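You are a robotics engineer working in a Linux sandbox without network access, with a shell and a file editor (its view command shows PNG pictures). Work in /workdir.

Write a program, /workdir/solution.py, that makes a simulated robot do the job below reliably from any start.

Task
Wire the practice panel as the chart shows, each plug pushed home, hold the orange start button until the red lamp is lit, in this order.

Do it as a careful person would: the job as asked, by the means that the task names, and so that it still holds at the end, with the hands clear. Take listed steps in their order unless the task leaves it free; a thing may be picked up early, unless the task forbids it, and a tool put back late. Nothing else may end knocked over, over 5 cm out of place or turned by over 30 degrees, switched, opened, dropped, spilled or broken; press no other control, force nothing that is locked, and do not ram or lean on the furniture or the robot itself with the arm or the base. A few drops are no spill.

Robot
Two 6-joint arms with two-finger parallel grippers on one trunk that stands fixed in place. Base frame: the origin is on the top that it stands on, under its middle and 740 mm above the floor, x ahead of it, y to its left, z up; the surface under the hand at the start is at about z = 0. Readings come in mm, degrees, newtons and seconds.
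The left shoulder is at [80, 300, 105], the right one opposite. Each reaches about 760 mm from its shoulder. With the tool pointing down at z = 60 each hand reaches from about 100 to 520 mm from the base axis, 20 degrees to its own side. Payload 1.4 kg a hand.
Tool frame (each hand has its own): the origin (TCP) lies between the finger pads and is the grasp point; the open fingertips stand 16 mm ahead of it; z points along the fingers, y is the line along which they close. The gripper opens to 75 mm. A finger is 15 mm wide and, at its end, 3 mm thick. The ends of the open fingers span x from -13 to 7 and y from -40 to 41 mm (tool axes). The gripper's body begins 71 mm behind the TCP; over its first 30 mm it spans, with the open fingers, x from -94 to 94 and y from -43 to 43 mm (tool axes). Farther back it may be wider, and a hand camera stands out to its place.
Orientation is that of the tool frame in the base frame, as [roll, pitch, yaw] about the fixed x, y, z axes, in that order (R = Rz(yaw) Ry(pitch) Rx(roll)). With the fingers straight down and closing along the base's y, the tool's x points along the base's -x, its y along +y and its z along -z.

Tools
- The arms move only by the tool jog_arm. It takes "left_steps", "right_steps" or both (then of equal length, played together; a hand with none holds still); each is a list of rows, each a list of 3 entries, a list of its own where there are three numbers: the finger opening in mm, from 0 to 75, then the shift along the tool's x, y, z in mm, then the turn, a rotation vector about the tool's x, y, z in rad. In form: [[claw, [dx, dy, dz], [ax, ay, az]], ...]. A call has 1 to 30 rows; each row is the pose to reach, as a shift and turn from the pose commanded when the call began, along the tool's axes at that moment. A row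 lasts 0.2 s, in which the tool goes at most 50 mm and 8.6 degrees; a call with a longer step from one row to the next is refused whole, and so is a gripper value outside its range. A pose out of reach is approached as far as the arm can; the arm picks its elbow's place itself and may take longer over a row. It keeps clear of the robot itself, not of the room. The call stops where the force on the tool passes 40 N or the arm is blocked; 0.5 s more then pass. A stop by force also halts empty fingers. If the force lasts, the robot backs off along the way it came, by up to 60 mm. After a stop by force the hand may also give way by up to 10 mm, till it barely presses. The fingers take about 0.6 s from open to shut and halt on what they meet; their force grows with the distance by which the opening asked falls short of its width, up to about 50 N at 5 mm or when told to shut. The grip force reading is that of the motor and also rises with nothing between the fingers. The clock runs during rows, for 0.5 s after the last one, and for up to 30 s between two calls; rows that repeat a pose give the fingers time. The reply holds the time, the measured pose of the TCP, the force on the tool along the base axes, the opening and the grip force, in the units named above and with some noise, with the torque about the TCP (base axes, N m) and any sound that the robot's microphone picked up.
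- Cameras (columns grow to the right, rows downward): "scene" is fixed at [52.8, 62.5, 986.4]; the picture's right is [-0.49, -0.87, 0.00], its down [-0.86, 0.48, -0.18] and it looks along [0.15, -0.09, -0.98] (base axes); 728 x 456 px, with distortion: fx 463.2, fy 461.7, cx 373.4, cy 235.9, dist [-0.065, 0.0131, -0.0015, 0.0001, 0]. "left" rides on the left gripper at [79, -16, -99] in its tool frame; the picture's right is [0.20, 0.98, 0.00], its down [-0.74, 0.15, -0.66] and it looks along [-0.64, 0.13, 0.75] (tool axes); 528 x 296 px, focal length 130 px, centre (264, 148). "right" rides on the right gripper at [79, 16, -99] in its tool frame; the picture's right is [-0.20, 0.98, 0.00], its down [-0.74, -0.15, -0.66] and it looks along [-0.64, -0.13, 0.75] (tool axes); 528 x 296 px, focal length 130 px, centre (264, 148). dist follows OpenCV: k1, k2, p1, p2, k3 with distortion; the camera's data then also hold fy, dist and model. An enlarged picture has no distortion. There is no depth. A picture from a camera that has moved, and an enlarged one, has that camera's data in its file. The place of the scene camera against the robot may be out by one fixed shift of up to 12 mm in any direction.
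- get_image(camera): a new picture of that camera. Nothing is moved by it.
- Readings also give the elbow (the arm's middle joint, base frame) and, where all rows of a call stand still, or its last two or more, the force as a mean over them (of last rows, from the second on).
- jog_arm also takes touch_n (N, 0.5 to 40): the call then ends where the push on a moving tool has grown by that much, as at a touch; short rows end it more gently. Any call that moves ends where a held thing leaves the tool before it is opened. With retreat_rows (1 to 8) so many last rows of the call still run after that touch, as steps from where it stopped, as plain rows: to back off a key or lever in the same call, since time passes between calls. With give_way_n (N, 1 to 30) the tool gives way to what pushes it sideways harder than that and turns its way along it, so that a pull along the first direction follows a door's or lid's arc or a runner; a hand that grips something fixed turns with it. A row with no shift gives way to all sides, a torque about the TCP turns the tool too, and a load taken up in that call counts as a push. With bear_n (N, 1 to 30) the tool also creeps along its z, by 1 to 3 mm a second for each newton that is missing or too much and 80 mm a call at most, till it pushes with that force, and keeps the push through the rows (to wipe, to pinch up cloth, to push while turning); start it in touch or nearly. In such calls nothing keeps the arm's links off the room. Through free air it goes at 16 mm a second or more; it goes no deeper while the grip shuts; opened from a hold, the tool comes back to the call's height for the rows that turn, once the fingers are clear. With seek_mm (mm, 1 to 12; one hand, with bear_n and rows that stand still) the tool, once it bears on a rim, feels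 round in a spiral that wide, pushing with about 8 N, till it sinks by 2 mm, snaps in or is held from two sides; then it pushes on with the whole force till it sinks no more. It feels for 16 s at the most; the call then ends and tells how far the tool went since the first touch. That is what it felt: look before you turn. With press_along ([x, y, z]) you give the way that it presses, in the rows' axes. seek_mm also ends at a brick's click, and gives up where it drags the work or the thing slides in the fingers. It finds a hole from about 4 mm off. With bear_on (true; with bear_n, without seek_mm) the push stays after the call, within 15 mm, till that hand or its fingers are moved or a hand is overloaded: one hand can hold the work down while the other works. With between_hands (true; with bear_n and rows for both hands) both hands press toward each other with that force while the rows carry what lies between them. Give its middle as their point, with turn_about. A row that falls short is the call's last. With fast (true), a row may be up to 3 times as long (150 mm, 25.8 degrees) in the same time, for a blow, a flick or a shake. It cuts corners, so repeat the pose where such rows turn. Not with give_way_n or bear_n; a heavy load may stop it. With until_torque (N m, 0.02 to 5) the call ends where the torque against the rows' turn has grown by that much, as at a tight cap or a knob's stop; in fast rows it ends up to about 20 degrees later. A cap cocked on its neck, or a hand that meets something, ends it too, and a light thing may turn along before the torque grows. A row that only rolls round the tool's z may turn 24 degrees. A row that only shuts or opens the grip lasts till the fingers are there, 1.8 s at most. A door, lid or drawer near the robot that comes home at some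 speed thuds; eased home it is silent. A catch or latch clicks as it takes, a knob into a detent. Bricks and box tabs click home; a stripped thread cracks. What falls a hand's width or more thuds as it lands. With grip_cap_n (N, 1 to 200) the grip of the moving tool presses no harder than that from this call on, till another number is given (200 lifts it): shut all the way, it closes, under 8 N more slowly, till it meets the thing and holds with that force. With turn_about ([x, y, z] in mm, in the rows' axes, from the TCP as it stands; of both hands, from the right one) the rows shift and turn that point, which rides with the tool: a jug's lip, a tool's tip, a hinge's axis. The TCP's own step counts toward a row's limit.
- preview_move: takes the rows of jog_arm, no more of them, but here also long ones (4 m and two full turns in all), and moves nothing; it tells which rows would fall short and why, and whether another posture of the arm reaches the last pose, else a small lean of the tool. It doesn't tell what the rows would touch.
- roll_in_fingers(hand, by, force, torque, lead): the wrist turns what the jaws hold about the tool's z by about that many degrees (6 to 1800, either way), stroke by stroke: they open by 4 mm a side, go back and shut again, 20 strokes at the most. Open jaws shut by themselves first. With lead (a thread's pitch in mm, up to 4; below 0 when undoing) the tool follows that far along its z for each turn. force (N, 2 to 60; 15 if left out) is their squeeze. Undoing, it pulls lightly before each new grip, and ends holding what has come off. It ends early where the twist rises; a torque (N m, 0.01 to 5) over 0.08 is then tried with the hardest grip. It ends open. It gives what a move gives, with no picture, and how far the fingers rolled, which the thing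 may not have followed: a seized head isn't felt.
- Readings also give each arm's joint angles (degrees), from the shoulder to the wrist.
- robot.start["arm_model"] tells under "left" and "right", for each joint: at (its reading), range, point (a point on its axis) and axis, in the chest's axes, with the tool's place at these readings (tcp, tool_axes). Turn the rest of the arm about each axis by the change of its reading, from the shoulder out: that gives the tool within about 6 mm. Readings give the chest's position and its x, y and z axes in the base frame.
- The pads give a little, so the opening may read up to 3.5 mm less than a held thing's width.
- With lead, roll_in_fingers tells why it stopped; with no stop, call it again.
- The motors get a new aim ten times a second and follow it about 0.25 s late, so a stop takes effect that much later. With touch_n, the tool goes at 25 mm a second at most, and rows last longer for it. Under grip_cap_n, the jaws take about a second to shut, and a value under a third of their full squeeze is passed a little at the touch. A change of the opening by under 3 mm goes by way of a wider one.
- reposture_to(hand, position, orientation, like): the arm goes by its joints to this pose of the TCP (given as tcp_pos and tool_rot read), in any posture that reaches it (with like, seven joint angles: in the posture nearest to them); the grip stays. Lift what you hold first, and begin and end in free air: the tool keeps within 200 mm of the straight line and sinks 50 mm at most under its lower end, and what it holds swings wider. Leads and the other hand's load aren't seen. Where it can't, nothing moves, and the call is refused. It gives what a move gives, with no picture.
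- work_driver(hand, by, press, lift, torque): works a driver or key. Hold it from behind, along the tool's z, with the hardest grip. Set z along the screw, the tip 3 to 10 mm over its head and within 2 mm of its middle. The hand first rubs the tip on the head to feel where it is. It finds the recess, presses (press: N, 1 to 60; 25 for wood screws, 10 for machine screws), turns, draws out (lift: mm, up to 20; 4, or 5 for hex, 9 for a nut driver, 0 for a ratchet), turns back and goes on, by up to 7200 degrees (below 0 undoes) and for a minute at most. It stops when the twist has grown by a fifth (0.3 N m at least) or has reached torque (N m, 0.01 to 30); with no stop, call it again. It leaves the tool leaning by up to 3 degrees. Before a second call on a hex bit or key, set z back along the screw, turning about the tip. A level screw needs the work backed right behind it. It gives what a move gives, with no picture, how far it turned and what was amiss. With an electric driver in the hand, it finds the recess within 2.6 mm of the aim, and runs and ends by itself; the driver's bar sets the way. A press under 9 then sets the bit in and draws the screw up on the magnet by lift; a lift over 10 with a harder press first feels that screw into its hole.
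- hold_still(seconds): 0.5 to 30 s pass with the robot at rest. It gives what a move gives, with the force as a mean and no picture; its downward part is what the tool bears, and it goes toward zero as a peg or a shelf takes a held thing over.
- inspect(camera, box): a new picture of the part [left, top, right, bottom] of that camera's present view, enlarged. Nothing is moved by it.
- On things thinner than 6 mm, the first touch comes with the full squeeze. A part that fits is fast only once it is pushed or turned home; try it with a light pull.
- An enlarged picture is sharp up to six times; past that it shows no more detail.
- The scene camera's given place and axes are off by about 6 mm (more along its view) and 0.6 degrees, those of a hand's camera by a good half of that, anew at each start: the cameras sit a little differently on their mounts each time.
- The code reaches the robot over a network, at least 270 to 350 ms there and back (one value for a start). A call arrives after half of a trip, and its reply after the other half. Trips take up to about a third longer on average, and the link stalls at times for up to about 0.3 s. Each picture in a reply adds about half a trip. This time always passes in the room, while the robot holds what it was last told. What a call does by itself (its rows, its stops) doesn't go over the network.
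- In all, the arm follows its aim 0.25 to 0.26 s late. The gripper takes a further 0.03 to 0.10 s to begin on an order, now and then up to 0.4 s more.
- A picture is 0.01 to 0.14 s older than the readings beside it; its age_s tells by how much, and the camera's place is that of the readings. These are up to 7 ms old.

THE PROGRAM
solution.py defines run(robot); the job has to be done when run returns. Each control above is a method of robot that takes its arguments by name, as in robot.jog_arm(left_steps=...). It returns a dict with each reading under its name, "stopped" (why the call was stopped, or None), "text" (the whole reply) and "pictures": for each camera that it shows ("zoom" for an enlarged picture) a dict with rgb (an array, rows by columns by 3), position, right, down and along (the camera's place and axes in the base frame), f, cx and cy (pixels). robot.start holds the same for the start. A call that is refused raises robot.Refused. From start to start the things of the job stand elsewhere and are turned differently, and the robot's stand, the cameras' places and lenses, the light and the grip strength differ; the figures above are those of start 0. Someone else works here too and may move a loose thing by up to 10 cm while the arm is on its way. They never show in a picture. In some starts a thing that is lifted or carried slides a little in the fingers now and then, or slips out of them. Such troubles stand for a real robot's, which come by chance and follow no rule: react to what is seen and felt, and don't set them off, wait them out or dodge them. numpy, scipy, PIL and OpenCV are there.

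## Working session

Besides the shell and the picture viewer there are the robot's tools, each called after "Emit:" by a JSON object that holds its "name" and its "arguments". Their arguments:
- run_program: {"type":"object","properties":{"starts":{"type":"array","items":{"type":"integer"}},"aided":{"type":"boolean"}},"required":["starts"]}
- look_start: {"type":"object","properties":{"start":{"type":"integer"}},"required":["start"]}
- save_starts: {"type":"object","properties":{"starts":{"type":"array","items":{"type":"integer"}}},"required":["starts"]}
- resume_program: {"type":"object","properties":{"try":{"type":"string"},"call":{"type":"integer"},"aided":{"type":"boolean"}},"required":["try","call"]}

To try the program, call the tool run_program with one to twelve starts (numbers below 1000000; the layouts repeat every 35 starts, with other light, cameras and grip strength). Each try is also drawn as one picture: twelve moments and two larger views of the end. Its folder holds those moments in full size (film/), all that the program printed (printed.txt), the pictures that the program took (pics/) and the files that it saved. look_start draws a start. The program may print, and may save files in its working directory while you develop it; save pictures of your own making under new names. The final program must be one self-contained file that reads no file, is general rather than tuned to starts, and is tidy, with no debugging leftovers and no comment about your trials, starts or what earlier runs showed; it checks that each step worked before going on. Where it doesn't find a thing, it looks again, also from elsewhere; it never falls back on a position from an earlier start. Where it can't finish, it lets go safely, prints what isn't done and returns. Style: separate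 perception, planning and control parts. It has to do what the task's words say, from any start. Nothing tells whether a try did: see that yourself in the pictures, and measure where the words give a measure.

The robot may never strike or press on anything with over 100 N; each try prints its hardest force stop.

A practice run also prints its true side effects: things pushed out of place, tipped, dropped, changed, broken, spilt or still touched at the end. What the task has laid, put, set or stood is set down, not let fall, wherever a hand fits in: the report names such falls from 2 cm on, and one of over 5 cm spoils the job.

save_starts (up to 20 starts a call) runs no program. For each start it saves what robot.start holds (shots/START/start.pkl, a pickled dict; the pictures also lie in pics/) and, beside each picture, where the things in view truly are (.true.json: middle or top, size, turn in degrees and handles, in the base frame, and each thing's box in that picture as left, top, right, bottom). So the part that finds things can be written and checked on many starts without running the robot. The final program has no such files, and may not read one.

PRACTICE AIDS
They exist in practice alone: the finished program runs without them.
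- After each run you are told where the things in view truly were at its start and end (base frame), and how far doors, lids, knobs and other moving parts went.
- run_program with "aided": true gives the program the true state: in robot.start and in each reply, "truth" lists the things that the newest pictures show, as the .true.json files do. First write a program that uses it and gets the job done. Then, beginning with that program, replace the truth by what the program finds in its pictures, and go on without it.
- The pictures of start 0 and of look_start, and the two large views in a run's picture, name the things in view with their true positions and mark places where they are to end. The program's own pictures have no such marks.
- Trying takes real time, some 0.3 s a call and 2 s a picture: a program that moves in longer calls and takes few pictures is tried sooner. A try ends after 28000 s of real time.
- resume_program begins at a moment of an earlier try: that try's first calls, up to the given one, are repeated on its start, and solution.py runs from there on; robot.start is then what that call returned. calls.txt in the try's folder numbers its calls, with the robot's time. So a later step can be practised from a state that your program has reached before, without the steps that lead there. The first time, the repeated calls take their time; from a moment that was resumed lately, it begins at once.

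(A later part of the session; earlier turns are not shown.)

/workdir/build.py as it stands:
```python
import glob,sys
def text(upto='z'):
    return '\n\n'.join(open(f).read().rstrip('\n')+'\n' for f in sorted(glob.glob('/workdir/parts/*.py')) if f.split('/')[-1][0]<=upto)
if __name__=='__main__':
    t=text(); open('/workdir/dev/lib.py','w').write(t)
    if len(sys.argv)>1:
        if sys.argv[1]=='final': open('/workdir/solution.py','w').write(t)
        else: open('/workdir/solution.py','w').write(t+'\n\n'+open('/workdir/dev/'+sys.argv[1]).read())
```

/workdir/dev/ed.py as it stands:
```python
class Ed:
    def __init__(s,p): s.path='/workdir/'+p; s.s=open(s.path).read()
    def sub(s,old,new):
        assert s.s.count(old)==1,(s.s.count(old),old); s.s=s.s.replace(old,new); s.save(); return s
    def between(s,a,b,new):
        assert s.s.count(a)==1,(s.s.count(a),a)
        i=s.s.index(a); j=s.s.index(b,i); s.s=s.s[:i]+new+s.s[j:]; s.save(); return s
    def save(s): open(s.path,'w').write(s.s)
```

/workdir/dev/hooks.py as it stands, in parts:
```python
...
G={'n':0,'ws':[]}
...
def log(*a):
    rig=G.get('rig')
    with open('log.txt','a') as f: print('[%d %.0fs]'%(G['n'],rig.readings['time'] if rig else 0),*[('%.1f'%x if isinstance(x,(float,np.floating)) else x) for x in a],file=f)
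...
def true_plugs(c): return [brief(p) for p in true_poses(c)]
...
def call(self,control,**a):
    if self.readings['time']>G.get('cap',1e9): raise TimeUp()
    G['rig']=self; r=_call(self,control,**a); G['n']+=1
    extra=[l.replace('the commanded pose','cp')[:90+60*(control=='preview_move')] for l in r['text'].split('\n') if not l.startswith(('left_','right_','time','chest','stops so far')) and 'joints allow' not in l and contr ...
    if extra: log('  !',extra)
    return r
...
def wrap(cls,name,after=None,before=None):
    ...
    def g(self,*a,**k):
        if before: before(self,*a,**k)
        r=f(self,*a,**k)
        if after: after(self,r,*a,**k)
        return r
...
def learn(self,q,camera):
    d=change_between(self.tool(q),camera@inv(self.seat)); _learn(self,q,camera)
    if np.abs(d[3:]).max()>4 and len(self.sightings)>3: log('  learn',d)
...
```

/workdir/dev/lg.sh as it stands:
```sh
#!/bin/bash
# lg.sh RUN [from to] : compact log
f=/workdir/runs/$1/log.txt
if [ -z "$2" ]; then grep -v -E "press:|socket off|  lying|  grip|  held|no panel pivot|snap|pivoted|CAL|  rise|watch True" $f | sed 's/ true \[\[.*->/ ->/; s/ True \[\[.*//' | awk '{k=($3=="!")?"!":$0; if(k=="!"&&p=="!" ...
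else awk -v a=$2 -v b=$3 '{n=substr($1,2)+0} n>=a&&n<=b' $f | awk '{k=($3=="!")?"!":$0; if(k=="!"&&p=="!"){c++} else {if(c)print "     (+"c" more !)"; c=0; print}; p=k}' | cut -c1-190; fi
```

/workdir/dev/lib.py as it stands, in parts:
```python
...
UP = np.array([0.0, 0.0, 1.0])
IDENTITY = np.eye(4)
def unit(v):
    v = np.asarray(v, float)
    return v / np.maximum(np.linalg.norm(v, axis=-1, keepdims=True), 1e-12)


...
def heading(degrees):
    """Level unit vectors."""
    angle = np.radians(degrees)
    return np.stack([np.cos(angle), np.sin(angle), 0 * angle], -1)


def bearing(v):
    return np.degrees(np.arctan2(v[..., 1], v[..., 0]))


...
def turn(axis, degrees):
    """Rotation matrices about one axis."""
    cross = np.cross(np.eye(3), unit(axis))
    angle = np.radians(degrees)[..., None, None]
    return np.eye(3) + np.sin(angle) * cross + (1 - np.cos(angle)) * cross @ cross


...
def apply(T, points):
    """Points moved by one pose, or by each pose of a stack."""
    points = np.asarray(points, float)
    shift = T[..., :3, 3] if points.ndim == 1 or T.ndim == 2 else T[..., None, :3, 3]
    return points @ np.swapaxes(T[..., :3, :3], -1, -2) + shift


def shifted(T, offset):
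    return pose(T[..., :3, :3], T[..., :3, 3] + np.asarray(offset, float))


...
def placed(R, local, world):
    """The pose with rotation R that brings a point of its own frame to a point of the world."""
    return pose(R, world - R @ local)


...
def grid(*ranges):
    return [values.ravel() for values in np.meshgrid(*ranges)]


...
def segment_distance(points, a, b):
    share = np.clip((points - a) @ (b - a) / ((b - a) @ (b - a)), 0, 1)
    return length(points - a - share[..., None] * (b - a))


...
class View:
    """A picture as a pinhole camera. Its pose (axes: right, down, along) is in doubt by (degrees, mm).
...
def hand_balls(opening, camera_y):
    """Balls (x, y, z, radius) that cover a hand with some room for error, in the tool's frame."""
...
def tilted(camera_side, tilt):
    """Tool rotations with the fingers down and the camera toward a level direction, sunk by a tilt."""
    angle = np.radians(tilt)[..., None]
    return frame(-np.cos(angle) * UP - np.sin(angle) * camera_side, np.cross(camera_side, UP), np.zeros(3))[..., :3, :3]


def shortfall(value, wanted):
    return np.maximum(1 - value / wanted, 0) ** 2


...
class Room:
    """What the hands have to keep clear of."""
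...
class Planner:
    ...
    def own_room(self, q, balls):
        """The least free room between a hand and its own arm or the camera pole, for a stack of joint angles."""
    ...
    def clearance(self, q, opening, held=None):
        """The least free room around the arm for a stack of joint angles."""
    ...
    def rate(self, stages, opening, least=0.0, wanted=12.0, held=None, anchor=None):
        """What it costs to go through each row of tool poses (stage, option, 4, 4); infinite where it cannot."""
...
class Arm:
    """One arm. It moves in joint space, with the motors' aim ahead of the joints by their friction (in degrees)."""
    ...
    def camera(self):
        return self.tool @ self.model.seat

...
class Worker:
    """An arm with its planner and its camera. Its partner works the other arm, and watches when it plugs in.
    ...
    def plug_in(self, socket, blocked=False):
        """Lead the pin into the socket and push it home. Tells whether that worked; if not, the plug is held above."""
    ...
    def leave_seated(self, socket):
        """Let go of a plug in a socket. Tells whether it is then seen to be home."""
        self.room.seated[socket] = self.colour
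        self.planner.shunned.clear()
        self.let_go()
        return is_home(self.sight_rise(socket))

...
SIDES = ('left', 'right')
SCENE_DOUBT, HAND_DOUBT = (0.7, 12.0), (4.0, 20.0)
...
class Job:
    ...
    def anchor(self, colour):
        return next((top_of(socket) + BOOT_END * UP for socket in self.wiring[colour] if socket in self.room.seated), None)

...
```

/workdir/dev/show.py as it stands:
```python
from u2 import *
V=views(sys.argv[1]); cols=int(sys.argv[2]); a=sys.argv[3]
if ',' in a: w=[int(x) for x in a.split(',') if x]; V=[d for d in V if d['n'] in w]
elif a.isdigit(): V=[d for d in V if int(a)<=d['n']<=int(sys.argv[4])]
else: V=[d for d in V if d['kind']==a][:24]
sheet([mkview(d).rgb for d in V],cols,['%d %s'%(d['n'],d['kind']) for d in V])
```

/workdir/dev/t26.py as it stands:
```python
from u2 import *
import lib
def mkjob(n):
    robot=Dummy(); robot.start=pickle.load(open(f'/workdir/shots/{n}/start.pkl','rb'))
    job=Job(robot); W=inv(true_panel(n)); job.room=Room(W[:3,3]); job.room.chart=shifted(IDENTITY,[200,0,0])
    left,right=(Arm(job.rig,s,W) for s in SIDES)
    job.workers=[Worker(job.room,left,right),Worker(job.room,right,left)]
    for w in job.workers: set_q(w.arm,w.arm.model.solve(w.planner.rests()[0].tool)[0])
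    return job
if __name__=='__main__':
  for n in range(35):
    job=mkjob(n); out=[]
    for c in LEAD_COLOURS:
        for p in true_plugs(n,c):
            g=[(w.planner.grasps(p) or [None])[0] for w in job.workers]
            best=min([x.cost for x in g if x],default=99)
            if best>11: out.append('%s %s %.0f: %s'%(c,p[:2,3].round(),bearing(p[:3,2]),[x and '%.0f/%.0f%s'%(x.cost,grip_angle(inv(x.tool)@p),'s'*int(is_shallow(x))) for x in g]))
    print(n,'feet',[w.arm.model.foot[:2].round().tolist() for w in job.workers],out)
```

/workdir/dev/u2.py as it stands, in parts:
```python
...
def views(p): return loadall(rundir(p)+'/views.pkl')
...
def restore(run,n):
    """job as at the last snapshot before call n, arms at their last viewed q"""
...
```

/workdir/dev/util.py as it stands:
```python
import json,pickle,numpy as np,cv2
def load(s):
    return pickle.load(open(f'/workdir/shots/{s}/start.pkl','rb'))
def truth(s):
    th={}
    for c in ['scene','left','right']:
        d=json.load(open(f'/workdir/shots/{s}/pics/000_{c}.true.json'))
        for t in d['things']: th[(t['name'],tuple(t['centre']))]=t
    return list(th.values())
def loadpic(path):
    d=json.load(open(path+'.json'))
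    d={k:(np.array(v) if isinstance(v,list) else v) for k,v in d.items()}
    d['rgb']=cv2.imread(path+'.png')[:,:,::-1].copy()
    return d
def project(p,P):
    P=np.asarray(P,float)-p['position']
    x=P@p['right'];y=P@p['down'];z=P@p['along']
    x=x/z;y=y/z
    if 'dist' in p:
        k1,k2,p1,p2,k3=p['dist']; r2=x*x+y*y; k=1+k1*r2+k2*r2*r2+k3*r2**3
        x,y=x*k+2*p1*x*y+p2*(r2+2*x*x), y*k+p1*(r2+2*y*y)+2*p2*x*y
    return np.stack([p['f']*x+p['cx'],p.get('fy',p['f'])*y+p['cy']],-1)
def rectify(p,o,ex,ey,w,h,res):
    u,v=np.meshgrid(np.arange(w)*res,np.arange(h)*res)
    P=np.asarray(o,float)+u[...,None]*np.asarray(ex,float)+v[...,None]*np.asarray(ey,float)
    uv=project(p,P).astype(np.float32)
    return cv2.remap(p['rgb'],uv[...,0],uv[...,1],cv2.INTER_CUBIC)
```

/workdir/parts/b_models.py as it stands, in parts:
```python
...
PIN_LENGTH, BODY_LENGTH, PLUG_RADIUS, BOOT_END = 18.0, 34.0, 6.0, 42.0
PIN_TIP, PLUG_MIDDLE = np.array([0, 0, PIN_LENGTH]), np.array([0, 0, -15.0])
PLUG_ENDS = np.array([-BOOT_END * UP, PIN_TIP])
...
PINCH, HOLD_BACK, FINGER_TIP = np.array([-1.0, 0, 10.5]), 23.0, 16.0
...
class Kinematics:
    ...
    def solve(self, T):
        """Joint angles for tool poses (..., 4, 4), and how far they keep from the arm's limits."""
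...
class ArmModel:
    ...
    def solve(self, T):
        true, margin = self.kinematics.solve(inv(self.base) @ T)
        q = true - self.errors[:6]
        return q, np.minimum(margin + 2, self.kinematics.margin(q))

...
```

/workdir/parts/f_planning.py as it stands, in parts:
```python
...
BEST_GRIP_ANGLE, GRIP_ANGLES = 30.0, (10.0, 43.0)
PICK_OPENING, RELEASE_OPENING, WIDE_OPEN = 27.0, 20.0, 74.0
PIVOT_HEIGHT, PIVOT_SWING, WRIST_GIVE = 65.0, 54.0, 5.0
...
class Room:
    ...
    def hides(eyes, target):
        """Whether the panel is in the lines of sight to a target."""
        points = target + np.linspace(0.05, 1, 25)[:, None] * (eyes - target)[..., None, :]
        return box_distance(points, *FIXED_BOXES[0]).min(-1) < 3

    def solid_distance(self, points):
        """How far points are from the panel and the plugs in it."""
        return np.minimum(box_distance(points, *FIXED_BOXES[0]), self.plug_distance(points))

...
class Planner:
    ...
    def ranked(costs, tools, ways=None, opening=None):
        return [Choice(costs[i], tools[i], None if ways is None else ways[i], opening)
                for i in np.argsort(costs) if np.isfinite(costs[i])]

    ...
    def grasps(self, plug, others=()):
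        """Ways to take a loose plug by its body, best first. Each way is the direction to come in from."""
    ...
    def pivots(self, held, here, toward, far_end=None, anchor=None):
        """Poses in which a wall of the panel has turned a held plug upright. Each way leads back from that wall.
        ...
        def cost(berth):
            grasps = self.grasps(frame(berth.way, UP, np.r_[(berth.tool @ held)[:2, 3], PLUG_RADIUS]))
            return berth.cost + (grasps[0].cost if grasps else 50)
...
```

```bash
cd /workdir/dev && cat > t27.py <<'E'
from t26 import *
cases=[(1,'yellow'),(3,'green'),(7,'green'),(17,'yellow'),(22,'green'),(26,'green')]
for n,c in cases:
    job=mkjob(n)
    for p in true_plugs(n,c):
        print(n,c,p[:2,3].round(),'%.0f'%bearing(p[:3,2]))
        for w in job.workers:
            P=w.planner; model=w.arm.model; axis=p[:3,2]; row=[]
            for back,maxskew in ((23,20),(23,40),(38,20),(38,40),(52,60)):
                azimuth, tip, lean = grid(np.r_[0:360:9.0], np.r_[-32:25:8.0], np.r_[-8:9:8.0])
                R = tilted(heading(bearing(axis) + azimuth), -tip) @ turn([1, 0, 0], lean)
                across, skew, along = np.moveaxis(axis @ R, 1, 0); skew=np.degrees(np.arcsin(skew.clip(-1,1)))
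                f=np.abs(skew)<maxskew; R=R[f]
                ways=unit(UP - R[:, 2:, 1] * R[:, :, 1] - 0.5 * R[:, :, 2])
                tools = placed(R, PINCH, apply(p, [0, 0, -back]))
                costs=P.rate([shifted(tools, rise * ways) for rise in (8, 45)], 30, 0, 5)
                own=P.own_room(model.solve(tools)[0],hand_balls(30,model.seat[1,3]))
                costs+=6*shortfall(own,30)
                i=costs.argmin(); row.append('b%d s%d: %.1f (tip %d sk %.0f ang %.0f own %.0f m%.0f)'%(back,maxskew,costs[i],tip[f][i],skew[f][i],np.degrees(np.arctan2(across,along))[f][i],own[i],model.solve(tools[i])[1]) if np.isfinite(costs[i]) else 'b%d s%d: -'%(back,maxskew))
            print('    ',w.arm.name[0],' | '.join(row))
E
python t27.py
```

```text
1 yellow [-151.  122.] 156
     l b23 s20: 0.6 (tip -8 sk 19 ang 95 own 21 m27) | b23 s40: 0.6 (tip -8 sk 19 ang 95 own 21 m27) | b38 s20: 3.3 (tip -24 sk 18 ang 114 own 8 m18) | b38 s40: 0.8 (tip -24 sk 30 ang 110 own 23 m23) | b52 s60: 0.4 (tip 16 sk -47 ang -98 own 33 m25)
     r b23 s20: 0.8 (tip -24 sk 12 ang -67 own 185 m33) | b23 s40: 0.1 (tip -24 sk 36 ang -66 own 177 m27) | b38 s20: 0.2 (tip -16 sk 11 ang -75 own 186 m25) | b38 s40: 0.2 (tip -16 sk 20 ang -77 own 185 m27) | b52 s60: 0.4 (tip 0 sk -18 ang -87 own 158 m21)
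1 yellow [-170.   78.] 156
     l b23 s20: 0.0 (tip 0 sk 9 ang 90 own 37 m31) | b23 s40: 0.0 (tip 0 sk 9 ang 90 own 37 m31) | b38 s20: 0.1 (tip -8 sk 9 ang 98 own 36 m29) | b38 s40: 0.1 (tip -8 sk 9 ang 98 own 36 m29) | b52 s60: 0.1 (tip -16 sk 18 ang 106 own 54 m27)
     r b23 s20: 0.2 (tip -16 sk 18 ang -74 own 150 m25) | b23 s40: 0.1 (tip -16 sk 36 ang -74 own 141 m30) | b38 s20: 0.2 (tip -16 sk 18 ang -74 own 155 m25) | b38 s40: 0.1 (tip -16 sk 38 ang -80 own 135 m41) | b52 s60: 0.0 (tip -8 sk 54 ang -93 own 110 m26)
3 green [-108. -192.] -159
     l b23 s20: - | b23 s40: - | b38 s20: - | b38 s40: - | b52 s60: -
     r b23 s20: - | b23 s40: 0.0 (tip 24 sk -36 ang 66 own 29 m24) | b38 s20: 9.6 (tip 8 sk -19 ang 85 own 0 m33) | b38 s40: 0.0 (tip 24 sk -39 ang 72 own 31 m25) | b52 s60: 0.1 (tip 8 sk -54 ang 93 own 50 m37)
3 green [ -90. -237.] -159
     l b23 s20: - | b23 s40: - | b38 s20: - | b38 s40: - | b52 s60: -
     r b23 s20: 0.0 (tip 16 sk 7 ang 73 own 29 m26) | b23 s40: 0.0 (tip 24 sk -32 ang 61 own 31 m21) | b38 s20: 0.0 (tip 24 sk -12 ang 67 own 31 m20) | b38 s40: 0.0 (tip 24 sk -27 ang 66 own 32 m21) | b52 s60: 0.0 (tip 16 sk -27 ang 74 own 36 m26)
7 green [-138. -162.] -152
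     l b23 s20: 0.1 (tip -8 sk -19 ang -85 own 167 m26) | b23 s40: 0.1 (tip -8 sk -37 ang -88 own 149 m23) | b38 s20: 0.2 (tip 0 sk -0 ang -90 own 160 m23) | b38 s40: 0.2 (tip 0 sk -0 ang -90 own 160 m23) | b52 s60: -
     r b23 s20: 0.2 (tip -16 sk -18 ang 106 own 25 m24) | b23 s40: 0.1 (tip -16 sk -25 ang 110 own 27 m21) | b38 s20: 0.3 (tip -32 sk -18 ang 122 own 29 m18) | b38 s40: 0.3 (tip -32 sk -18 ang 122 own 29 m18) | b52 s60: 4.9 (tip 24 sk 21 ang -111 own 22 m11)
7 green [-115. -205.] -152
     l b23 s20: 0.8 (tip -24 sk -12 ang -67 own 215 m19) | b23 s40: 0.2 (tip -24 sk -39 ang -72 own 189 m33) | b38 s20: - | b38 s40: 0.6 (tip -24 sk -39 ang -72 own 198 m36) | b52 s60: 0.1 (tip -24 sk -57 ang -77 own 168 m40)
     r b23 s20: 4.2 (tip 8 sk -18 ang 82 own 8 m32) | b23 s40: 0.0 (tip 8 sk -36 ang 82 own 32 m33) | b38 s20: 3.0 (tip 8 sk -19 ang 85 own 11 m34) | b38 s40: 0.0 (tip 8 sk -36 ang 82 own 42 m33) | b52 s60: 0.0 (tip 0 sk -36 ang 96 own 33 m35)
17 yellow [-102.  240.] 144
     l b23 s20: 0.1 (tip 8 sk -17 ang 80 own 28 m30) | b23 s40: 0.1 (tip 8 sk -17 ang 80 own 28 m30) | b38 s20: 0.1 (tip 0 sk -18 ang 87 own 32 m33) | b38 s40: 0.0 (tip 24 sk 32 ang 61 own 30 m22) | b52 s60: 0.0 (tip 24 sk 36 ang 66 own 35 m22)
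     r b23 s20: - | b23 s40: - | b38 s20: - | b38 s40: - | b52 s60: -
17 yellow [-130.  201.] 144
     l b23 s20: - | b23 s40: 1.1 (tip -16 sk -38 ang 100 own 19 m25) | b38 s20: - | b38 s40: 0.6 (tip -24 sk -39 ang 108 own 26 m25) | b52 s60: 0.3 (tip 16 sk 60 ang -120 own 31 m19)
     r b23 s20: 0.7 (tip -24 sk 12 ang -67 own 209 m17) | b23 s40: 0.7 (tip -24 sk 21 ang -69 own 203 m22) | b38 s20: 0.7 (tip -24 sk 12 ang -67 own 210 m22) | b38 s40: 0.2 (tip -24 sk 39 ang -72 own 169 m31) | b52 s60: 0.6 (tip -24 sk 30 ang -70 own 195 m35)
22 green [-134. -167.] -161
     l b23 s20: - | b23 s40: 3.1 (tip -24 sk -21 ang -69 own 215 m10) | b38 s20: - | b38 s40: - | b52 s60: -
     r b23 s20: - | b23 s40: 5.6 (tip -32 sk -40 ang 117 own 5 m20) | b38 s20: - | b38 s40: 9.6 (tip -32 sk 40 ang 117 own -1 m19) | b52 s60: -
22 green [-118. -212.] -161
     l b23 s20: - | b23 s40: - | b38 s20: - | b38 s40: - | b52 s60: -
     r b23 s20: 4.4 (tip 24 sk -18 ang 66 own 4 m24) | b23 s40: 0.2 (tip -8 sk 37 ang 92 own 27 m29) | b38 s20: 3.3 (tip 24 sk -18 ang 66 own 16 m23) | b38 s40: 0.0 (tip 24 sk -32 ang 61 own 36 m22) | b52 s60: 0.0 (tip 24 sk -27 ang 66 own 31 m22)
26 green [-146. -176.] -164
     l b23 s20: - | b23 s40: - | b38 s20: - | b38 s40: 5.0 (tip -24 sk -39 ang -72 own 213 m12) | b52 s60: -
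     r b23 s20: - | b23 s40: 1.3 (tip 8 sk -36 ang 82 own 17 m29) | b38 s20: - | b38 s40: 3.1 (tip 16 sk -38 ang 80 own 12 m31) | b52 s60: 1.3 (tip -32 sk 58 ang 111 own 22 m23)
26 green [-133. -222.] -164
     l b23 s20: - | b23 s40: - | b38 s20: - | b38 s40: - | b52 s60: -
     r b23 s20: - | b23 s40: 0.5 (tip 0 sk 36 ang 84 own 23 m29) | b38 s20: 3.7 (tip 24 sk -15 ang 64 own 7 m23) | b38 s40: 0.2 (tip 0 sk 36 ang 84 own 27 m31) | b52 s60: 0.0 (tip 24 sk -32 ang 61 own 34 m22)
```

```bash
cd /workdir/dev && python - <<'E'
from ed import Ed
p=Ed('parts/f_planning.py')
p.between('# Ways to straddle','\n\ndef hand_balls','''# Ways to straddle a plug: the opening, how askew and how far off its middle the plug may lie, the least free room, the cost.
STRADDLES = [(PICK_OPENING, 20, 0, 0, 0), (38, 40, 0, 0, 0.5), (19, 11, 0, 0, 4.5), (19, 11, 2.5, 0, 5.5),
             (19, 11, -2.5, 0, 5.5), (19, 11, 4.5, -2, 7), (19, 11, -4.5, -2, 7)]
''')
p.between('    def grasps(','    def pivots(','''    def grasps(self, plug, others=()):
        """Ways to take a loose plug by its body, best first. Each way is the direction to come in from."""
        model, axis, choices = self.arm.model, plug[:3, 2], []
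        azimuth, tip, lean = grid(np.r_[0:360:9.0], np.r_[-24:25:8.0], np.r_[-24:25:8.0])
        turns = tilted(heading(bearing(axis) + azimuth), -tip) @ turn([1, 0, 0], lean)
        across, skew, along = np.moveaxis(axis @ turns, 1, 0)
        skew, to_turn = np.degrees(np.arcsin(skew.clip(-1, 1))), np.abs(np.degrees(np.arctan2(across, along)) - BEST_GRIP_ANGLE)
        plain = np.minimum(to_turn / 15 + 3 * (to_turn > PIVOT_SWING + 6), 8 + np.abs(along))
        plain += (lean / 9) ** 2 + (skew / 16) ** 2
        for opening, most_skew, aside, least, extra in STRADDLES:
            fair = (np.abs(skew) < most_skew) & (plain + extra < (choices[0].cost + 2 if choices else np.inf))
            R, balls = turns[fair], hand_balls(opening, model.seat[1, 3])[8:]
            if not len(R):
                continue
            tools = placed(R, PINCH + [0, aside, 0], apply(plug, [0, 0, -HOLD_BACK]))
            ways = unit(UP - R[:, 2:, 1] * R[:, :, 1] - 0.5 * R[:, :, 2])
            costs = plain[fair] + extra + self.rate([shifted(tools, rise * ways) for rise in (8, 45)], opening, least, 5)
            sunk = (self.room.solid_distance(apply(shifted(tools, -2 * UP), balls[:, :3])) - balls[:, 3]).min(1)
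            costs += np.where(sunk < least - 2, np.inf, 3 * shortfall(sunk, 8))
            costs += 6 * shortfall(self.own_room(model.solve(tools)[0], balls), 30)
            costs += 2 * self.room.hides(apply(tools, model.seat[:3, 3]) + 24 * ways, apply(plug, PLUG_MIDDLE))
            tips = apply(tools, [[1, side * (opening / 2 + 1.5), FINGER_TIP] for side in (-1, 1)])
            for other in others:
                costs += 12 * shortfall(segment_distance(tips, *apply(other, PLUG_ENDS)).min(1) - PLUG_RADIUS, 9)
            choices = sorted(choices + self.ranked(costs, tools, ways, opening), key=lambda choice: choice.cost)
        return choices

''')
E
cd .. && python build.py && cd dev && sed -i "s/'%.0f\/%.0f%s'%(x.cost,grip_angle(inv(x.tool)@p),/'%.0f\/%.0f o%d%s'%(x.cost,grip_angle(inv(x.tool)@p),x.opening,/; s/best>11/best>9/" t26.py && time python t26.py | grep -v "\[\]$"
```

```text
1 feet [[-225.0, 190.0], [-225.0, -410.0]] ["yellow [-151.  122.] 156: ['12/103 o38', '12/-73 o27']"]
3 feet [[-225.0, 390.0], [-225.0, -210.0]] ["green [-108. -192.] -159: ['24/-79 o27s', '9/70 o38']"]
7 feet [[-225.0, 340.0], [-225.0, -260.0]] ["green [-138. -162.] -152: ['9/-82 o27', '10/114 o27']"]
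17 feet [[-225.0, 240.0], [-225.0, -360.0]] ["yellow [-130.  201.] 144: ['15/90 o38s', '15/-75 o38s']"]
22 feet [[-225.0, 390.0], [-225.0, -210.0]] ["green [-134. -167.] -161: ['15/-72 o27s', '22/111 o27s']"]
26 feet [[-225.0, 390.0], [-225.0, -210.0]] ["green [-146. -176.] -164: ['18/108 o38s', '16/72 o38']", "green [-133. -222.] -164: [None, '10/60 o27s']"]
27 feet [[-225.0, 390.0], [-225.0, -210.0]] ["green [-161. -125.] -146: ['9/-74 o27', '10/95 o27']"]
real	0m50.194s
user	0m49.739s
sys	0m0.588s
```

```bash
cd /workdir/dev && cat > x4.py <<'E'
exec(open('/workdir/dev/hooks.py').read())
import os
CASES={9:('026_start9',289,'START 13'),10:('026_start10',311,'START 13'),5:('026_start5',324,'START 13'),4:('026_start4',648,'FUSE 1')}
def loadall(path):
    out=[]
    with open(path,'rb') as f:
        while True:
            try: out.append(pickle.load(f))
            except EOFError: return out
def resume(robot,name,n):
    s=int(name.split('start')[1])%35; start=pickle.load(open(f'/workdir/shots/{s}/start.pkl','rb'))
    n0,d=[x for x in loadall(f'/workdir/runs/{name}/states.pkl') if x[0]<=n][-1]
    job=Job(robot); job.rig.start=start; G['W']=d['W']; G['n']=n
    job.__dict__.update({k:v for k,v in d.items() if k not in('workers','room','scene','W')})
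    job.room=Room(**d['room']); job.scene=View(start['pictures']['scene'],d['scene'],SCENE_DOUBT)
    job.rig.readings=dict(start,**robot.start); job.rig.call('hold_still',seconds=0.5)
    left,right=(Arm(job.rig,k,IDENTITY) for k in SIDES)
    job.workers=[Worker(job.room,left,right),Worker(job.room,right,left)]
    for w,p,(wd,md,lead,op) in zip(job.workers,job.workers[::-1],d['workers']):
        w.partner=p; w.__dict__.update(wd); w.arm.model.__dict__.update({k:v for k,v in md.items() if k!='kinematics'}); w.arm.opening=op
    for v in loadall(f'/workdir/runs/{name}/views.pkl'):
        if n0<v['n']<=n and 'arm' in v:
            w=job.workers[v['arm']=='right']; w.held=v['held']; w.colour=v['colour']; w.resting=False; w.watching=v['kind'].endswith('_side')
            if v['kind'].startswith('sight_socket'): w.arm.model.learn(v['q'],v['tool']@v['seat'])
    for w in job.workers:
        if w.held is not None: w.arm.opening=0.; w.anchor=job.anchor(w.colour)
    return job
def run(robot):
    name,n,socket=CASES[int(os.getcwd().split('start')[-1].split('_')[0])]
    job=resume(robot,name,n); w=[w for w in job.workers if w.held is not None][0]
    r=w.plug_in(socket,blocked=True); log('RESULT',r)
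    if r: log('LEFT',w.leave_seated(socket),true_plugs(w.colour))
E
cd .. && python build.py x4.py && dev/lg.sh 026_start10 305 313; dev/lg.sh 026_start5 319 326; dev/lg.sh 026_start4 642 650
```

```text
[305 678s]   press: lead [ 35.  -60.5  58.1] at [-12.7 -12.2  77.1] F [ 0.1  0.9 20.1] T [-0.16, 0.04, 0.02]
[306 680s]   press: lead [ 30.6 -56.3  54.9] at [-11.1 -14.7  79.8] F [-1.2  2.  18.7] T [-0.25, 0.03, -0.02]
[307 683s]   press: lead [ 35.9 -57.4  57.5] at [-11.  -10.3  79.3] F [ 0.8 -1.2 19.4] T [-0.09, 0.06, 0.04]
[308 687s]   press: lead [ 45.7 -81.3  67.6] at [-13.1 -11.7  74.8] F [ 1.   1.2 24.3] T [-0.29, 0.04, 0.0]
[309 692s]   press: lead [-0.  -0.8  1. ] at [ -7.9 -15.9  85.3] F [-0.6  1.8  1.2] T [-0.04, -0.01, -0.01]
[311 692s]   socket off [ -0.1  -0.7 -15.6] lean 1.6 ang 36.1 back 20.3 sunk 1.8 y-0.0 b0.79 p0.05 v1 | err [ 0.   0.  -0.1] truelean 1
[311 692s] PUSH FAILED
[319 653s]   press: lead [ 25.  -45.7  50.3] at [ -9.1 -12.1  87.4] F [-0.7  1.9 19.6] T [-0.34, -0.02, -0.04]
[320 656s]   press: lead [ 30.1 -48.1  51.4] at [-9.4 -7.2 86.1] F [ 0.8 -1.  21.2] T [-0.12, -0.01, 0.05]
[321 660s]   press: lead [ 37.8 -67.6  62.1] at [-10.7  -8.8  82.3] F [ 0.4  1.2 25.3] T [-0.37, -0.02, -0.06]
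[322 664s]   press: lead [-0.8 -1.2  0.9] at [ -7.1 -13.6  91.7] F [ 0.8 -0.7  2.1] T [0.06, 0.03, 0.01]
[324 664s]   socket off [  0.1   0.7 -15.8] lean 1.5 ang 33.5 back 26.3 sunk 5.8 y0.1 b0.56 p0.14 v2 | err [-0.6  0.  -0.3] truelean 2
[324 664s] PUSH FAILED
[642 1348s]   press: lead [ 28.6 -18.3  38.1] at [-1.1 73.1 89.9] F [-0.1  0.1 22.3] T [0.1, -0.09, -0.07]
[643 1350s]   press: lead [ 24.4 -14.9  34.7] at [ 1.9 74.1 90.8] F [-2.3  1.1 18.5] T [0.08, -0.22, 0.01]
[644 1353s]   press: lead [ 26.  -17.5  35.1] at [-1.9 72.3 90.2] F [ 1.9 -0.1 20.1] T [0.09, 0.08, -0.03]
[645 1356s]   press: lead [ 39.2 -24.7  44.6] at [-1.8 75.1 85.3] F [-0.5  0.4 25. ] T [0.03, -0.24, 0.01]
[646 1359s]   press: lead [0.1 0.1 0. ] at [ 3.6 74.1 93.6] F [0.1 0.1 1.6] T [0.04, 0.0, 0.02]
[648 1359s]   socket off [ -0.1   0.1 -15. ] lean 0.6 ang 23.8 back 26.7 sunk 4.0 y0.1 b0.60 p0.05 v2 | err [-0.3 -0.   0.5] truelean 0
[648 1359s] PUSH FAILED
```

Emit:
{"name": "resume_program", "arguments": {"try": "026_start9", "call": 289, "aided": true}}

```text
start 9: the program crashed; ended at 734 s after 107 calls; force stops 0; side effects: panel yellow lead a is still touched; panel yellow lead is still touched; picture: runs/027_start9/film.png
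truly, at the start (base frame, mm): red lead middle [393.0, 431.0, 3.0]; red plug middle [283.0, 494.0, 6.0], turned -110.0 degrees; red plug middle [282.0, 453.0, 6.0], turned -117.0 degrees; yellow lead middle [331.0, 369.0, 4.0]; yellow plug middle [211.0, 371.0, 6.0], turned -81.0 degrees; yellow plug middle [217.0, 324.0, 6.0], turned -79.0 degrees; green lead middle [370.0, -144.0, 3.0]; green plug middle [263.0, -86.0, 6.0], turned -107.0 degrees; green plug middle [249.0, -132.0, 6.0], turned -107.0 degrees; blue lead middle [218.0, -143.0, 3.0]; blue plug middle [100.0, -171.0, 6.0], turned -65.0 degrees; blue plug middle [120.0, -214.0, 6.0], turned -65.0 degrees; orange start button middle [333.0, 85.0, 62.0], slid to -0.0 (shut 0.0, open 4.0); red run lamp middle [333.0, 35.0, 58.0], turned -90.0 degrees; white cam middle [245.0, 585.0, 7.0], turned -87.0 degrees; steel thumb nut middle [315.0, 585.0, 7.0], turned -90.0 degrees
truly, at the end (base frame, mm): red lead middle [340.0, 240.0, 55.0]; red plug middle [335.0, 348.0, 8.0], turned -4.0 degrees; yellow lead middle [300.0, 137.0, 103.0]; yellow plug middle [277.0, 86.0, 109.0], turned 136.0 degrees; yellow plug middle [237.0, 186.0, 63.0], turned -101.0 degrees; green lead middle [297.0, 103.0, 85.0]; green plug middle [277.0, 35.0, 63.0], turned -40.0 degrees; green plug middle [233.0, 85.0, 63.0], turned -75.0 degrees; blue lead middle [326.0, 70.0, 59.0]; blue plug middle [376.0, -55.0, 7.0], turned 180.0 degrees; blue plug middle [233.0, 35.0, 63.0], turned -10.0 degrees; orange start button middle [333.0, 85.0, 62.0], slid to -0.0 (shut 0.0, open 4.0); red run lamp middle [333.0, 35.0, 58.0], turned -90.0 degrees; orange jog button middle [333.0, 137.0, 62.0], slid to -0.0 (shut 0.0, open 4.0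); wiring chart middle [567.0, 210.0, 133.0], turned -99.0 degrees
truly, parts that move: orange start button slides from 0 (shut) to 4 (open) mm: -0 at the start, -0 to -0 on the way, -0 at the end; orange jog button slides from 0 (shut) to 4 (open) mm: -0 at the start, -0 to -0 on the way, -0 at the end
Traceback (most recent call last):
  File "solution.py", line 2258, in run
    r=w.plug_in(socket,blocked=True); log('RESULT',r)
  File "<string>", line 67, in g
TypeError: <lambda>() got an unexpected keyword argument 'blocked'
```

Emit:
{"name": "resume_program", "arguments": {"try": "026_start10", "call": 311, "aided": true}}

```text
start 10: the program crashed; ended at 745 s after 34 calls; force stops 0; side effects: panel yellow lead b is still touched; panel yellow lead is still touched; panel green lead is still touched; panel blue lead is still touched; picture: runs/028_start10/film.png
truly, at the start (base frame, mm): red lead middle [463.0, 371.0, 3.0]; red plug middle [342.0, 372.0, 6.0], turned -79.0 degrees; red plug middle [351.0, 325.0, 6.0], turned -79.0 degrees; yellow lead middle [257.0, 178.0, 3.0]; yellow plug middle [157.0, 206.0, 6.0], turned -117.0 degrees; yellow plug middle [136.0, 163.0, 6.0], turned -117.0 degrees; green lead middle [260.0, -178.0, 3.0]; green plug middle [139.0, -177.0, 6.0], turned -79.0 degrees; green plug middle [148.0, -224.0, 6.0], turned -79.0 degrees; blue lead middle [390.0, -339.0, 3.0]; blue plug middle [270.0, -317.0, 6.0], turned -89.0 degrees; blue plug middle [271.0, -365.0, 6.0], turned -89.0 degrees; orange start button middle [333.0, -15.0, 62.0], slid to -0.0 (shut 0.0, open 4.0); red run lamp middle [333.0, -65.0, 58.0], turned -90.0 degrees; red pointer knob middle [400.0, 445.0, 16.0], turned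 -90.0 degrees; steel thumb nut middle [315.0, 485.0, 7.0], turned -90.0 degrees
truly, at the end (base frame, mm): red lead middle [463.0, 371.0, 3.0]; red plug middle [342.0, 372.0, 6.0], turned -79.0 degrees; red plug middle [351.0, 325.0, 6.0], turned -79.0 degrees; yellow lead middle [297.0, 37.0, 86.0]; yellow plug middle [237.0, 86.0, 63.0], turned -142.0 degrees; yellow plug middle [277.0, -15.0, 63.0], turned -135.0 degrees; green lead middle [278.0, 4.0, 78.0]; green plug middle [233.0, -15.0, 63.0], turned -166.0 degrees; green plug middle [277.0, -65.0, 63.0], turned -37.0 degrees; blue lead middle [279.0, -106.0, 61.0]; blue plug middle [233.0, -65.0, 63.0], turned -10.0 degrees; blue plug middle [270.0, -272.0, 8.0], turned 1.0 degrees; orange start button middle [333.0, -15.0, 62.0], slid to -0.0 (shut 0.0, open 4.0); red run lamp middle [333.0, -65.0, 58.0], turned -90.0 degrees; wiring chart middle [565.0, 67.0, 133.0], turned -103.0 degrees
truly, parts that move: orange start button slides from 0 (shut) to 4 (open) mm: -0 at the start, -0 to -0 on the way, -0 at the end; orange jog button slides from 0 (shut) to 4 (open) mm: -0 at the start, -0 to -0 on the way, -0 at the end
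Traceback (most recent call last):
  File "solution.py", line 2258, in run
    r=w.plug_in(socket,blocked=True); log('RESULT',r)
  File "<string>", line 67, in g
TypeError: <lambda>() got an unexpected keyword argument 'blocked'
```

```bash
cd /workdir; sed -i 's/if after: after(self,r,\*a,\*\*k)/if after: after(self,r,*a)/' dev/hooks.py; grep -v "press:" runs/027_start9/log.txt | cut -c1-190 | head -70; echo; cat runs/028_start10/log.txt | cut -c1-190
```

```text
[291 577s]   ! ['heard: pop']
[293 577s]   socket off [-2.3  2.4  9.9] lean 0.9 ang 33.4 back 19.8 sunk 6.8 y0.1 b0.50 p0.68 v2 | err [-0.   0.1  0.4] truelean 1
[298 584s]   socket off [1.2 0.7 3. ] lean 1.0 ang 33.1 back 20.0 sunk 6.8 y0.2 b0.59 p0.81 v2 | err [-0.5 -0.6  0.5] truelean 1
[301 586s]   socket off [-0.   0.2  3.1] lean 1.2 ang 33.1 back 20.0 sunk 6.7 y0.2 b0.55 p0.67 v2 | err [ 0.5 -0.   0.6] truelean 1
[302 593s] SWEPT [[-8, -26, 84, 46, 89], [-48, 76, 63, 170, 90]]
[304 593s]   socket off [-0.4 -1.3  3. ] lean 1.0 ang 33.0 back 20.1 sunk 6.6 y0.2 b0.50 p0.82 v2 | err [ 0.1 -0.3  0.5] truelean 1
[309 599s]   socket off [-0.7 -1.   4. ] lean 0.8 ang 33.2 back 20.0 sunk 6.8 y0.2 b0.56 p0.86 v2 | err [-0.4 -0.1  0.5] truelean 1
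[312 602s]   socket off [0.1 0.  3.7] lean 0.9 ang 33.7 back 20.1 sunk 6.9 y0.1 b0.58 p0.81 v2 | err [-0.6 -0.3  0.2] truelean 1
[315 606s]   socket off [ 0.1  0.1 -6. ] lean 1.3 ang 33.6 back 20.0 sunk 7.3 y0.3 b0.59 p0.43 v2 | err [ 0.6 -0.2  0.5] truelean 1
[317 615s]   ! ['heard: snap']
[319 618s] PUSH FAILED 3.3 [[-8, -24, 66, 46, 88], [-48, 76, 63, 170, 90]]
[320 621s]   ! ['heard: pop']
[322 621s]   socket off [-1.4  1.3 12.1] lean 1.0 ang 32.8 back 20.1 sunk 6.6 y0.1 b0.47 p0.59 v2 | err [-0.6 -0.2 -0.4] truelean 1
[327 627s]   socket off [0.2 0.5 3. ] lean 0.4 ang 33.3 back 20.0 sunk 6.9 y0.2 b0.59 p0.86 v2 | err [ 0.3 -0.3 -0.5] truelean 1
[328 634s] SWEPT [[-6, -23, 84, 46, 89], [-48, 76, 63, 170, 90]]
[330 634s]   socket off [2.2 1.  3.4] lean 0.8 ang 32.9 back 19.8 sunk 6.6 y0.2 b0.59 p0.90 v2 | err [ 0.1 -0.6 -0.1] truelean 1
[335 640s]   socket off [-0.6  1.1  2.7] lean 0.1 ang 33.2 back 19.9 sunk 6.9 y0.3 b0.55 p0.90 v2 | err [0.3 0.1 0.2] truelean 1
[340 646s]   socket off [ 0.4 -1.8  4.5] lean 0.8 ang 33.1 back 20.3 sunk 6.7 y0.2 b0.52 p0.86 v2 | err [ 0.1 -0.6  0. ] truelean 1
[345 652s]   socket off [-1.4 -0.   3.3] lean 0.4 ang 33.5 back 20.1 sunk 7.1 y0.3 b0.53 p0.76 v2 | err [ 0.4 -0.1 -0.2] truelean 1
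[350 658s]   socket off [-0.4 -0.3  3.4] lean 0.4 ang 33.6 back 20.2 sunk 6.9 y0.2 b0.48 p0.90 v2 | err [ 0.4 -0.4 -0.1] truelean 1
[353 663s]   socket off [-0.  -0.4 -7.3] lean 1.4 ang 32.1 back 20.0 sunk 6.6 y0.3 b0.46 p0.38 v2 | err [0.  0.2 0.1] truelean 1
[355 671s]   ! ['heard: snap']
[357 674s] PUSH FAILED 3.5 [[-8, -25, 66, 45, 89], [-48, 76, 63, 169, 90]]
[358 677s]   ! ['heard: pop']
[360 677s]   socket off [ 0.2  0.  12.1] lean 0.6 ang 32.6 back 20.0 sunk 6.6 y0.1 b0.54 p0.55 v2 | err [-0.1  0.1 -0.4] truelean 0
[365 683s]   socket off [0.1 1.2 3. ] lean 0.6 ang 33.3 back 19.9 sunk 7.0 y0.2 b0.55 p0.86 v2 | err [ 0.1 -0.1  0.5] truelean 0
[370 690s]   socket off [-1.2  0.2  3. ] lean 0.9 ang 33.3 back 19.9 sunk 7.0 y0.2 b0.57 p0.86 v2 | err [-0.2 -0.2  0.5] truelean 0
[375 695s]   socket off [-0.9  0.1  3.3] lean 0.9 ang 33.2 back 19.9 sunk 6.9 y0.2 b0.58 p0.71 v2 | err [ 0.1 -0.3 -0.2] truelean 0
[376 703s] SWEPT [[-7, -25, 85, 45, 90], [-48, 76, 63, 169, 90]]
[378 703s]   socket off [ 0.9 -0.2  4.5] lean 0.4 ang 33.0 back 20.1 sunk 6.7 y0.2 b0.56 p0.71 v2 | err [ 0.  -0.4  0. ] truelean 0
[383 708s]   socket off [-1.5  0.6  3.1] lean 0.6 ang 33.2 back 20.0 sunk 6.8 y0.2 b0.55 p0.86 v2 | err [-0.4 -0.7  0.6] truelean 0
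[388 714s]   socket off [-0.2 -0.3  3.6] lean 0.9 ang 33.2 back 19.9 sunk 6.8 y0.3 b0.53 p0.76 v2 | err [ 0.2 -0.6  0.1] truelean 0
[391 719s]   socket off [-0.  -0.  -7.6] lean 1.3 ang 33.2 back 20.1 sunk 7.2 y0.3 b0.45 p0.33 v2 | err [ 0.4 -0.4 -0.1] truelean 1
[393 728s]   ! ['heard: snap']
[395 731s] PUSH FAILED 3.3 [[-8, -25, 66, 46, 89], [-48, 76, 63, 169, 90]]
[396 734s]   ! ['heard: pop']

[315 697s]   socket off [-2.7  5.   7.3] lean 1.6 ang 37.8 back 19.9 sunk 2.4 y-0.0 b0.65 p0.52 v2 | err [-0.5  0.3 -0.2] truelean 2
[320 703s]   socket off [0.4 0.8 1.8] lean 1.9 ang 37.8 back 20.1 sunk 2.4 y-0.0 b0.59 p0.62 v2 | err [-0.3  0.1  0.3] truelean 2
[324 708s]   socket off [-0.8 -0.5  3.4] lean 0.1 ang 37.7 back 20.0 sunk 2.2 y0.0 b0.61 p0.48 v2 | err [ 0.2  0.6 -0.1] truelean 0
[327 711s]   socket off [-0.4 -0.8  3.6] lean 0.3 ang 37.5 back 20.0 sunk 2.3 y0.0 b0.63 p0.57 v2 | err [-0.5  0.4  0.1] truelean 0
[328 719s] SWEPT [[-48, 76, 63, 129, 90], [-8, -26, 85, 135, 89]]
[330 719s]   socket off [-0.6 -0.5  4.2] lean 0.6 ang 37.6 back 20.4 sunk 2.1 y0.1 b0.59 p0.86 v2 | err [-0.5 -0.2 -0.3] truelean 1
[335 725s]   socket off [-0.5 -0.7  4.1] lean 0.6 ang 37.6 back 20.5 sunk 2.2 y0.0 b0.56 p0.81 v2 | err [-0.5  0.6 -0.4] truelean 0
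[339 730s]   socket off [-0.4 -0.6  4. ] lean 0.6 ang 37.6 back 20.5 sunk 2.1 y0.0 b0.58 p0.90 v2 | err [-0.4  0.7 -0.5] truelean 0
[340 735s]   press: lead [ 2.  -5.4 10.3] at [ -9.1 -15.4  93.4] F [-0.1  0.1  2.9] T [0.0, 0.02, 0.01]
[342 735s]   socket off [ 0.2 -0.2 -5.8] lean 0.4 ang 37.9 back 19.8 sunk 2.4 y0.1 b0.50 p0.48 v2 | err [ 0.1 -0.   0.7] truelean 0
[343 741s]   ! ['heard: snap']
[343 741s]   press: lead [ 20.5 -35.1  40.4] at [ -8.9 -13.7  80.6] F [-1.3 -0.2 13.1] T [-0.09, -0.05, 0.01]
[344 744s]   press: lead [ 1.1 -1.2  0.6] at [ -7.1 -15.2  83.3] F [ 0.6 -2.3 -1.3] T [-0.02, -0.04, -0.01]
[345 744s]   rise after push 0.3 [[-48, 76, 63, 128, 90], [-8, -25, 63, 135, 90]]
```

```bash
cd /workdir/dev; python show.py 027_start9 3 292,293,300,301,303,304,311,312,314,315,319,321,322
```

```text
(no output)
```

View /workdir/dev/v.png

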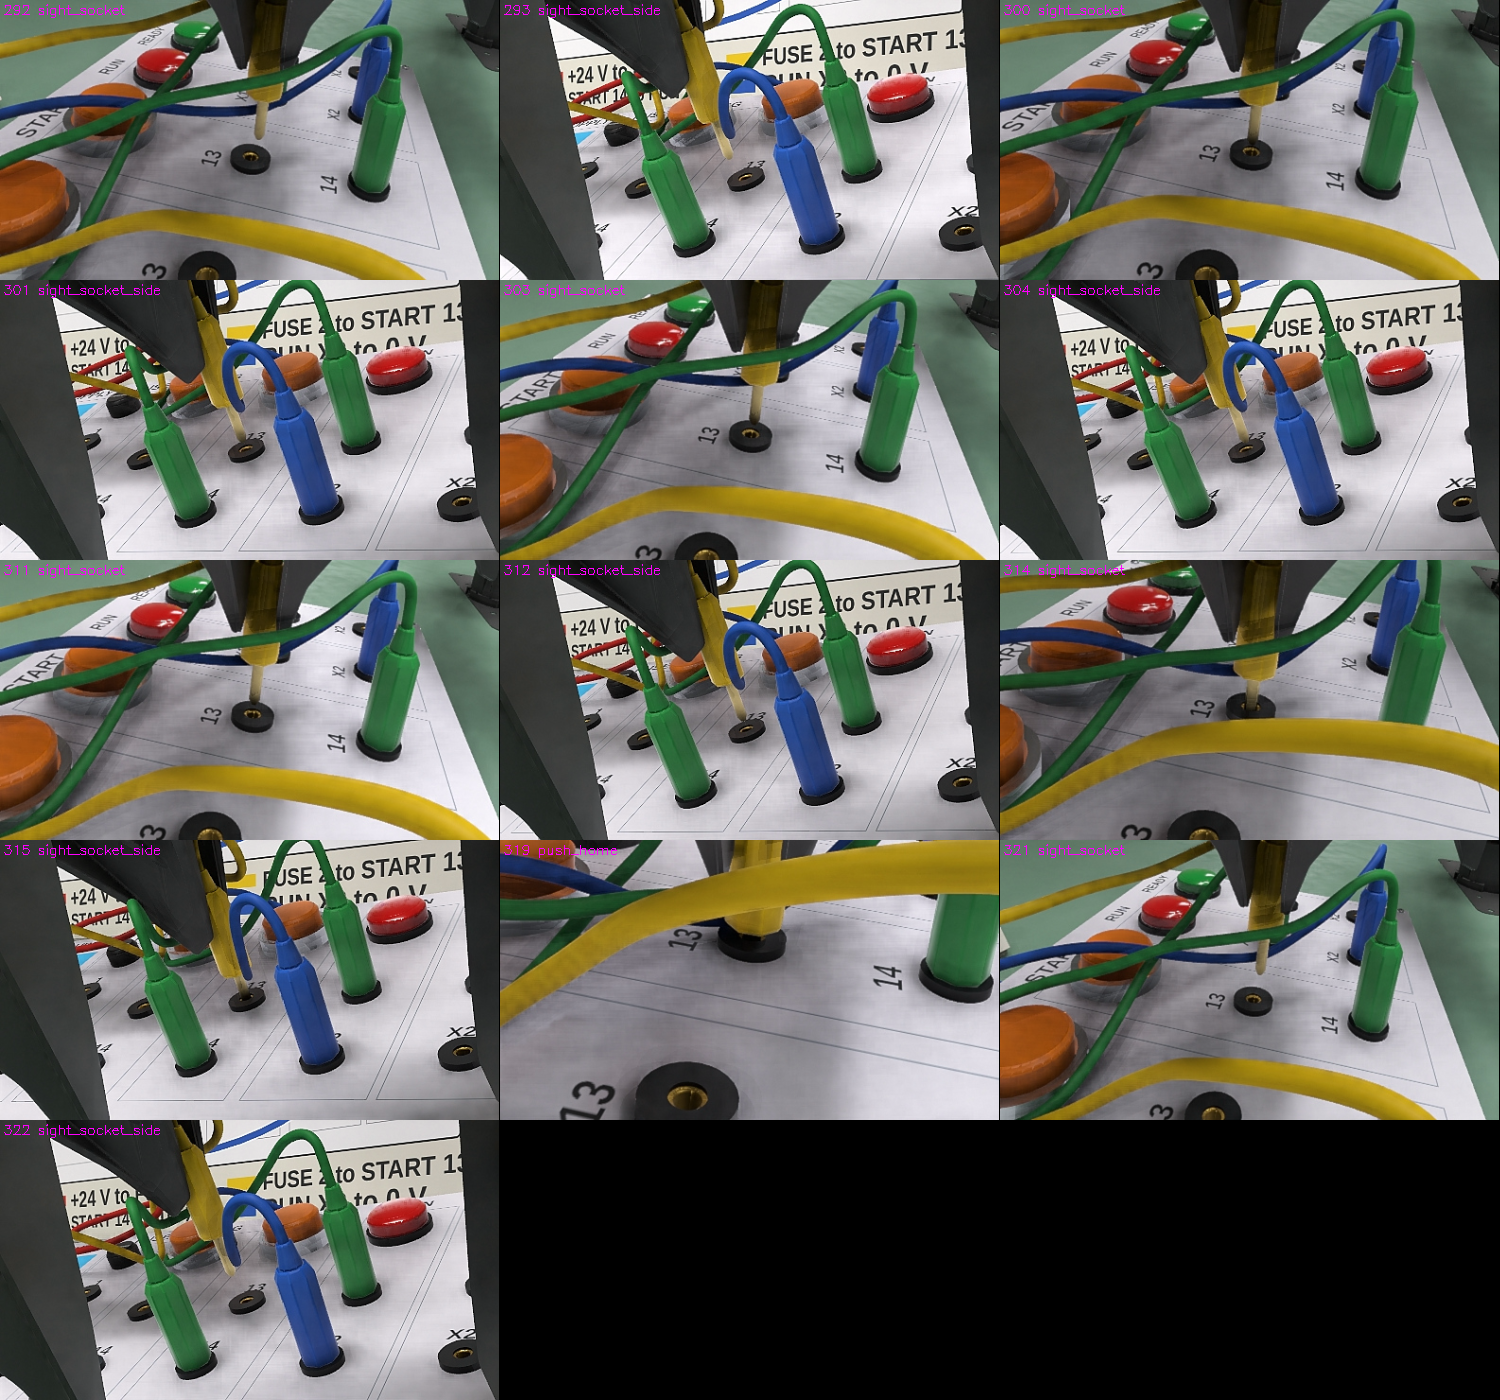

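```bash
cd /workdir/dev && cat > t28.py <<'E'
from u2 import *
for run,n in (('026_start9',281),('026_start10',298),('026_start5',313),('026_start4',636),('026_start3',72),('026_start3',192),('026_start3',500)):
    V=[v for v in views(run) if v['kind']=='sight_socket' and v['n']<=n]; n=V[-1]['n']
    job=restore(run,n); w=job.workers[V[-1]['arm']=='right']; w.arm.model.learn(V[-1]['q'],V[-1]['tool']@V[-1]['seat'])
    here=w.arm.tool; tip=apply(here@w.held,PIN_TIP); here=shifted(here,(57.-tip[2])*UP)
    offsets = np.r_[0:49:4.0][:, None, None] * heading(np.r_[0:360:30.0])
    q, margin = w.arm.model.solve(shifted(here, offsets))
    clear = w.planner.clearance(q.reshape(-1, 6), 2 * PLUG_RADIUS, w.held).reshape(margin.shape)
    widest = np.cumprod((clear[1:] > min(clear[0, 0], 0) - 1) & (margin[1:] > 1), 0).sum(0)
    print(run,n,tip,'cam az %.0f'%bearing(w.arm.camera[:3,3]-tip),'clear0 %.1f'%clear[0,0],widest*4)
E
python t28.py; python show.py 026_start9 2 239,240,241,489,490
```

```text
026_start9 280 [ -8.5 -24.7  57.4] cam az 97 clear0 2.0 [40 44 48 48 48 48 20 28 36 36 48 44]
026_start10 294 [ -6.4 -23.   85.8] cam az 99 clear0 2.0 [36 44 48 48 48 48 24 24 24 28 48 44]
026_start5 312 [ -7.4 -25.2  57.7] cam az 96 clear0 2.0 [36 44 48 48 48 48 24 28 32 36 48 44]
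026_start4 636 [11.8 75.4 57.7] cam az -154 clear0 2.0 [20 48 36 28 48 48 28 48 48 48 40 20]
026_start3 72 [ -8.2 -75.2  37.4] cam az -168 clear0 2.0 [40 44 32 24 28 44 48 48 48 48 48 44]
026_start3 189 [-51.9 -75.1  49. ] cam az -169 clear0 2.0 [32 48 28 20 24 36 48 48 48 48 48 48]
026_start3 498 [-48.2 121.8  44.8] cam az -168 clear0 2.0 [44 48 48 48 48 40 40 48 48 28 20 48]
```

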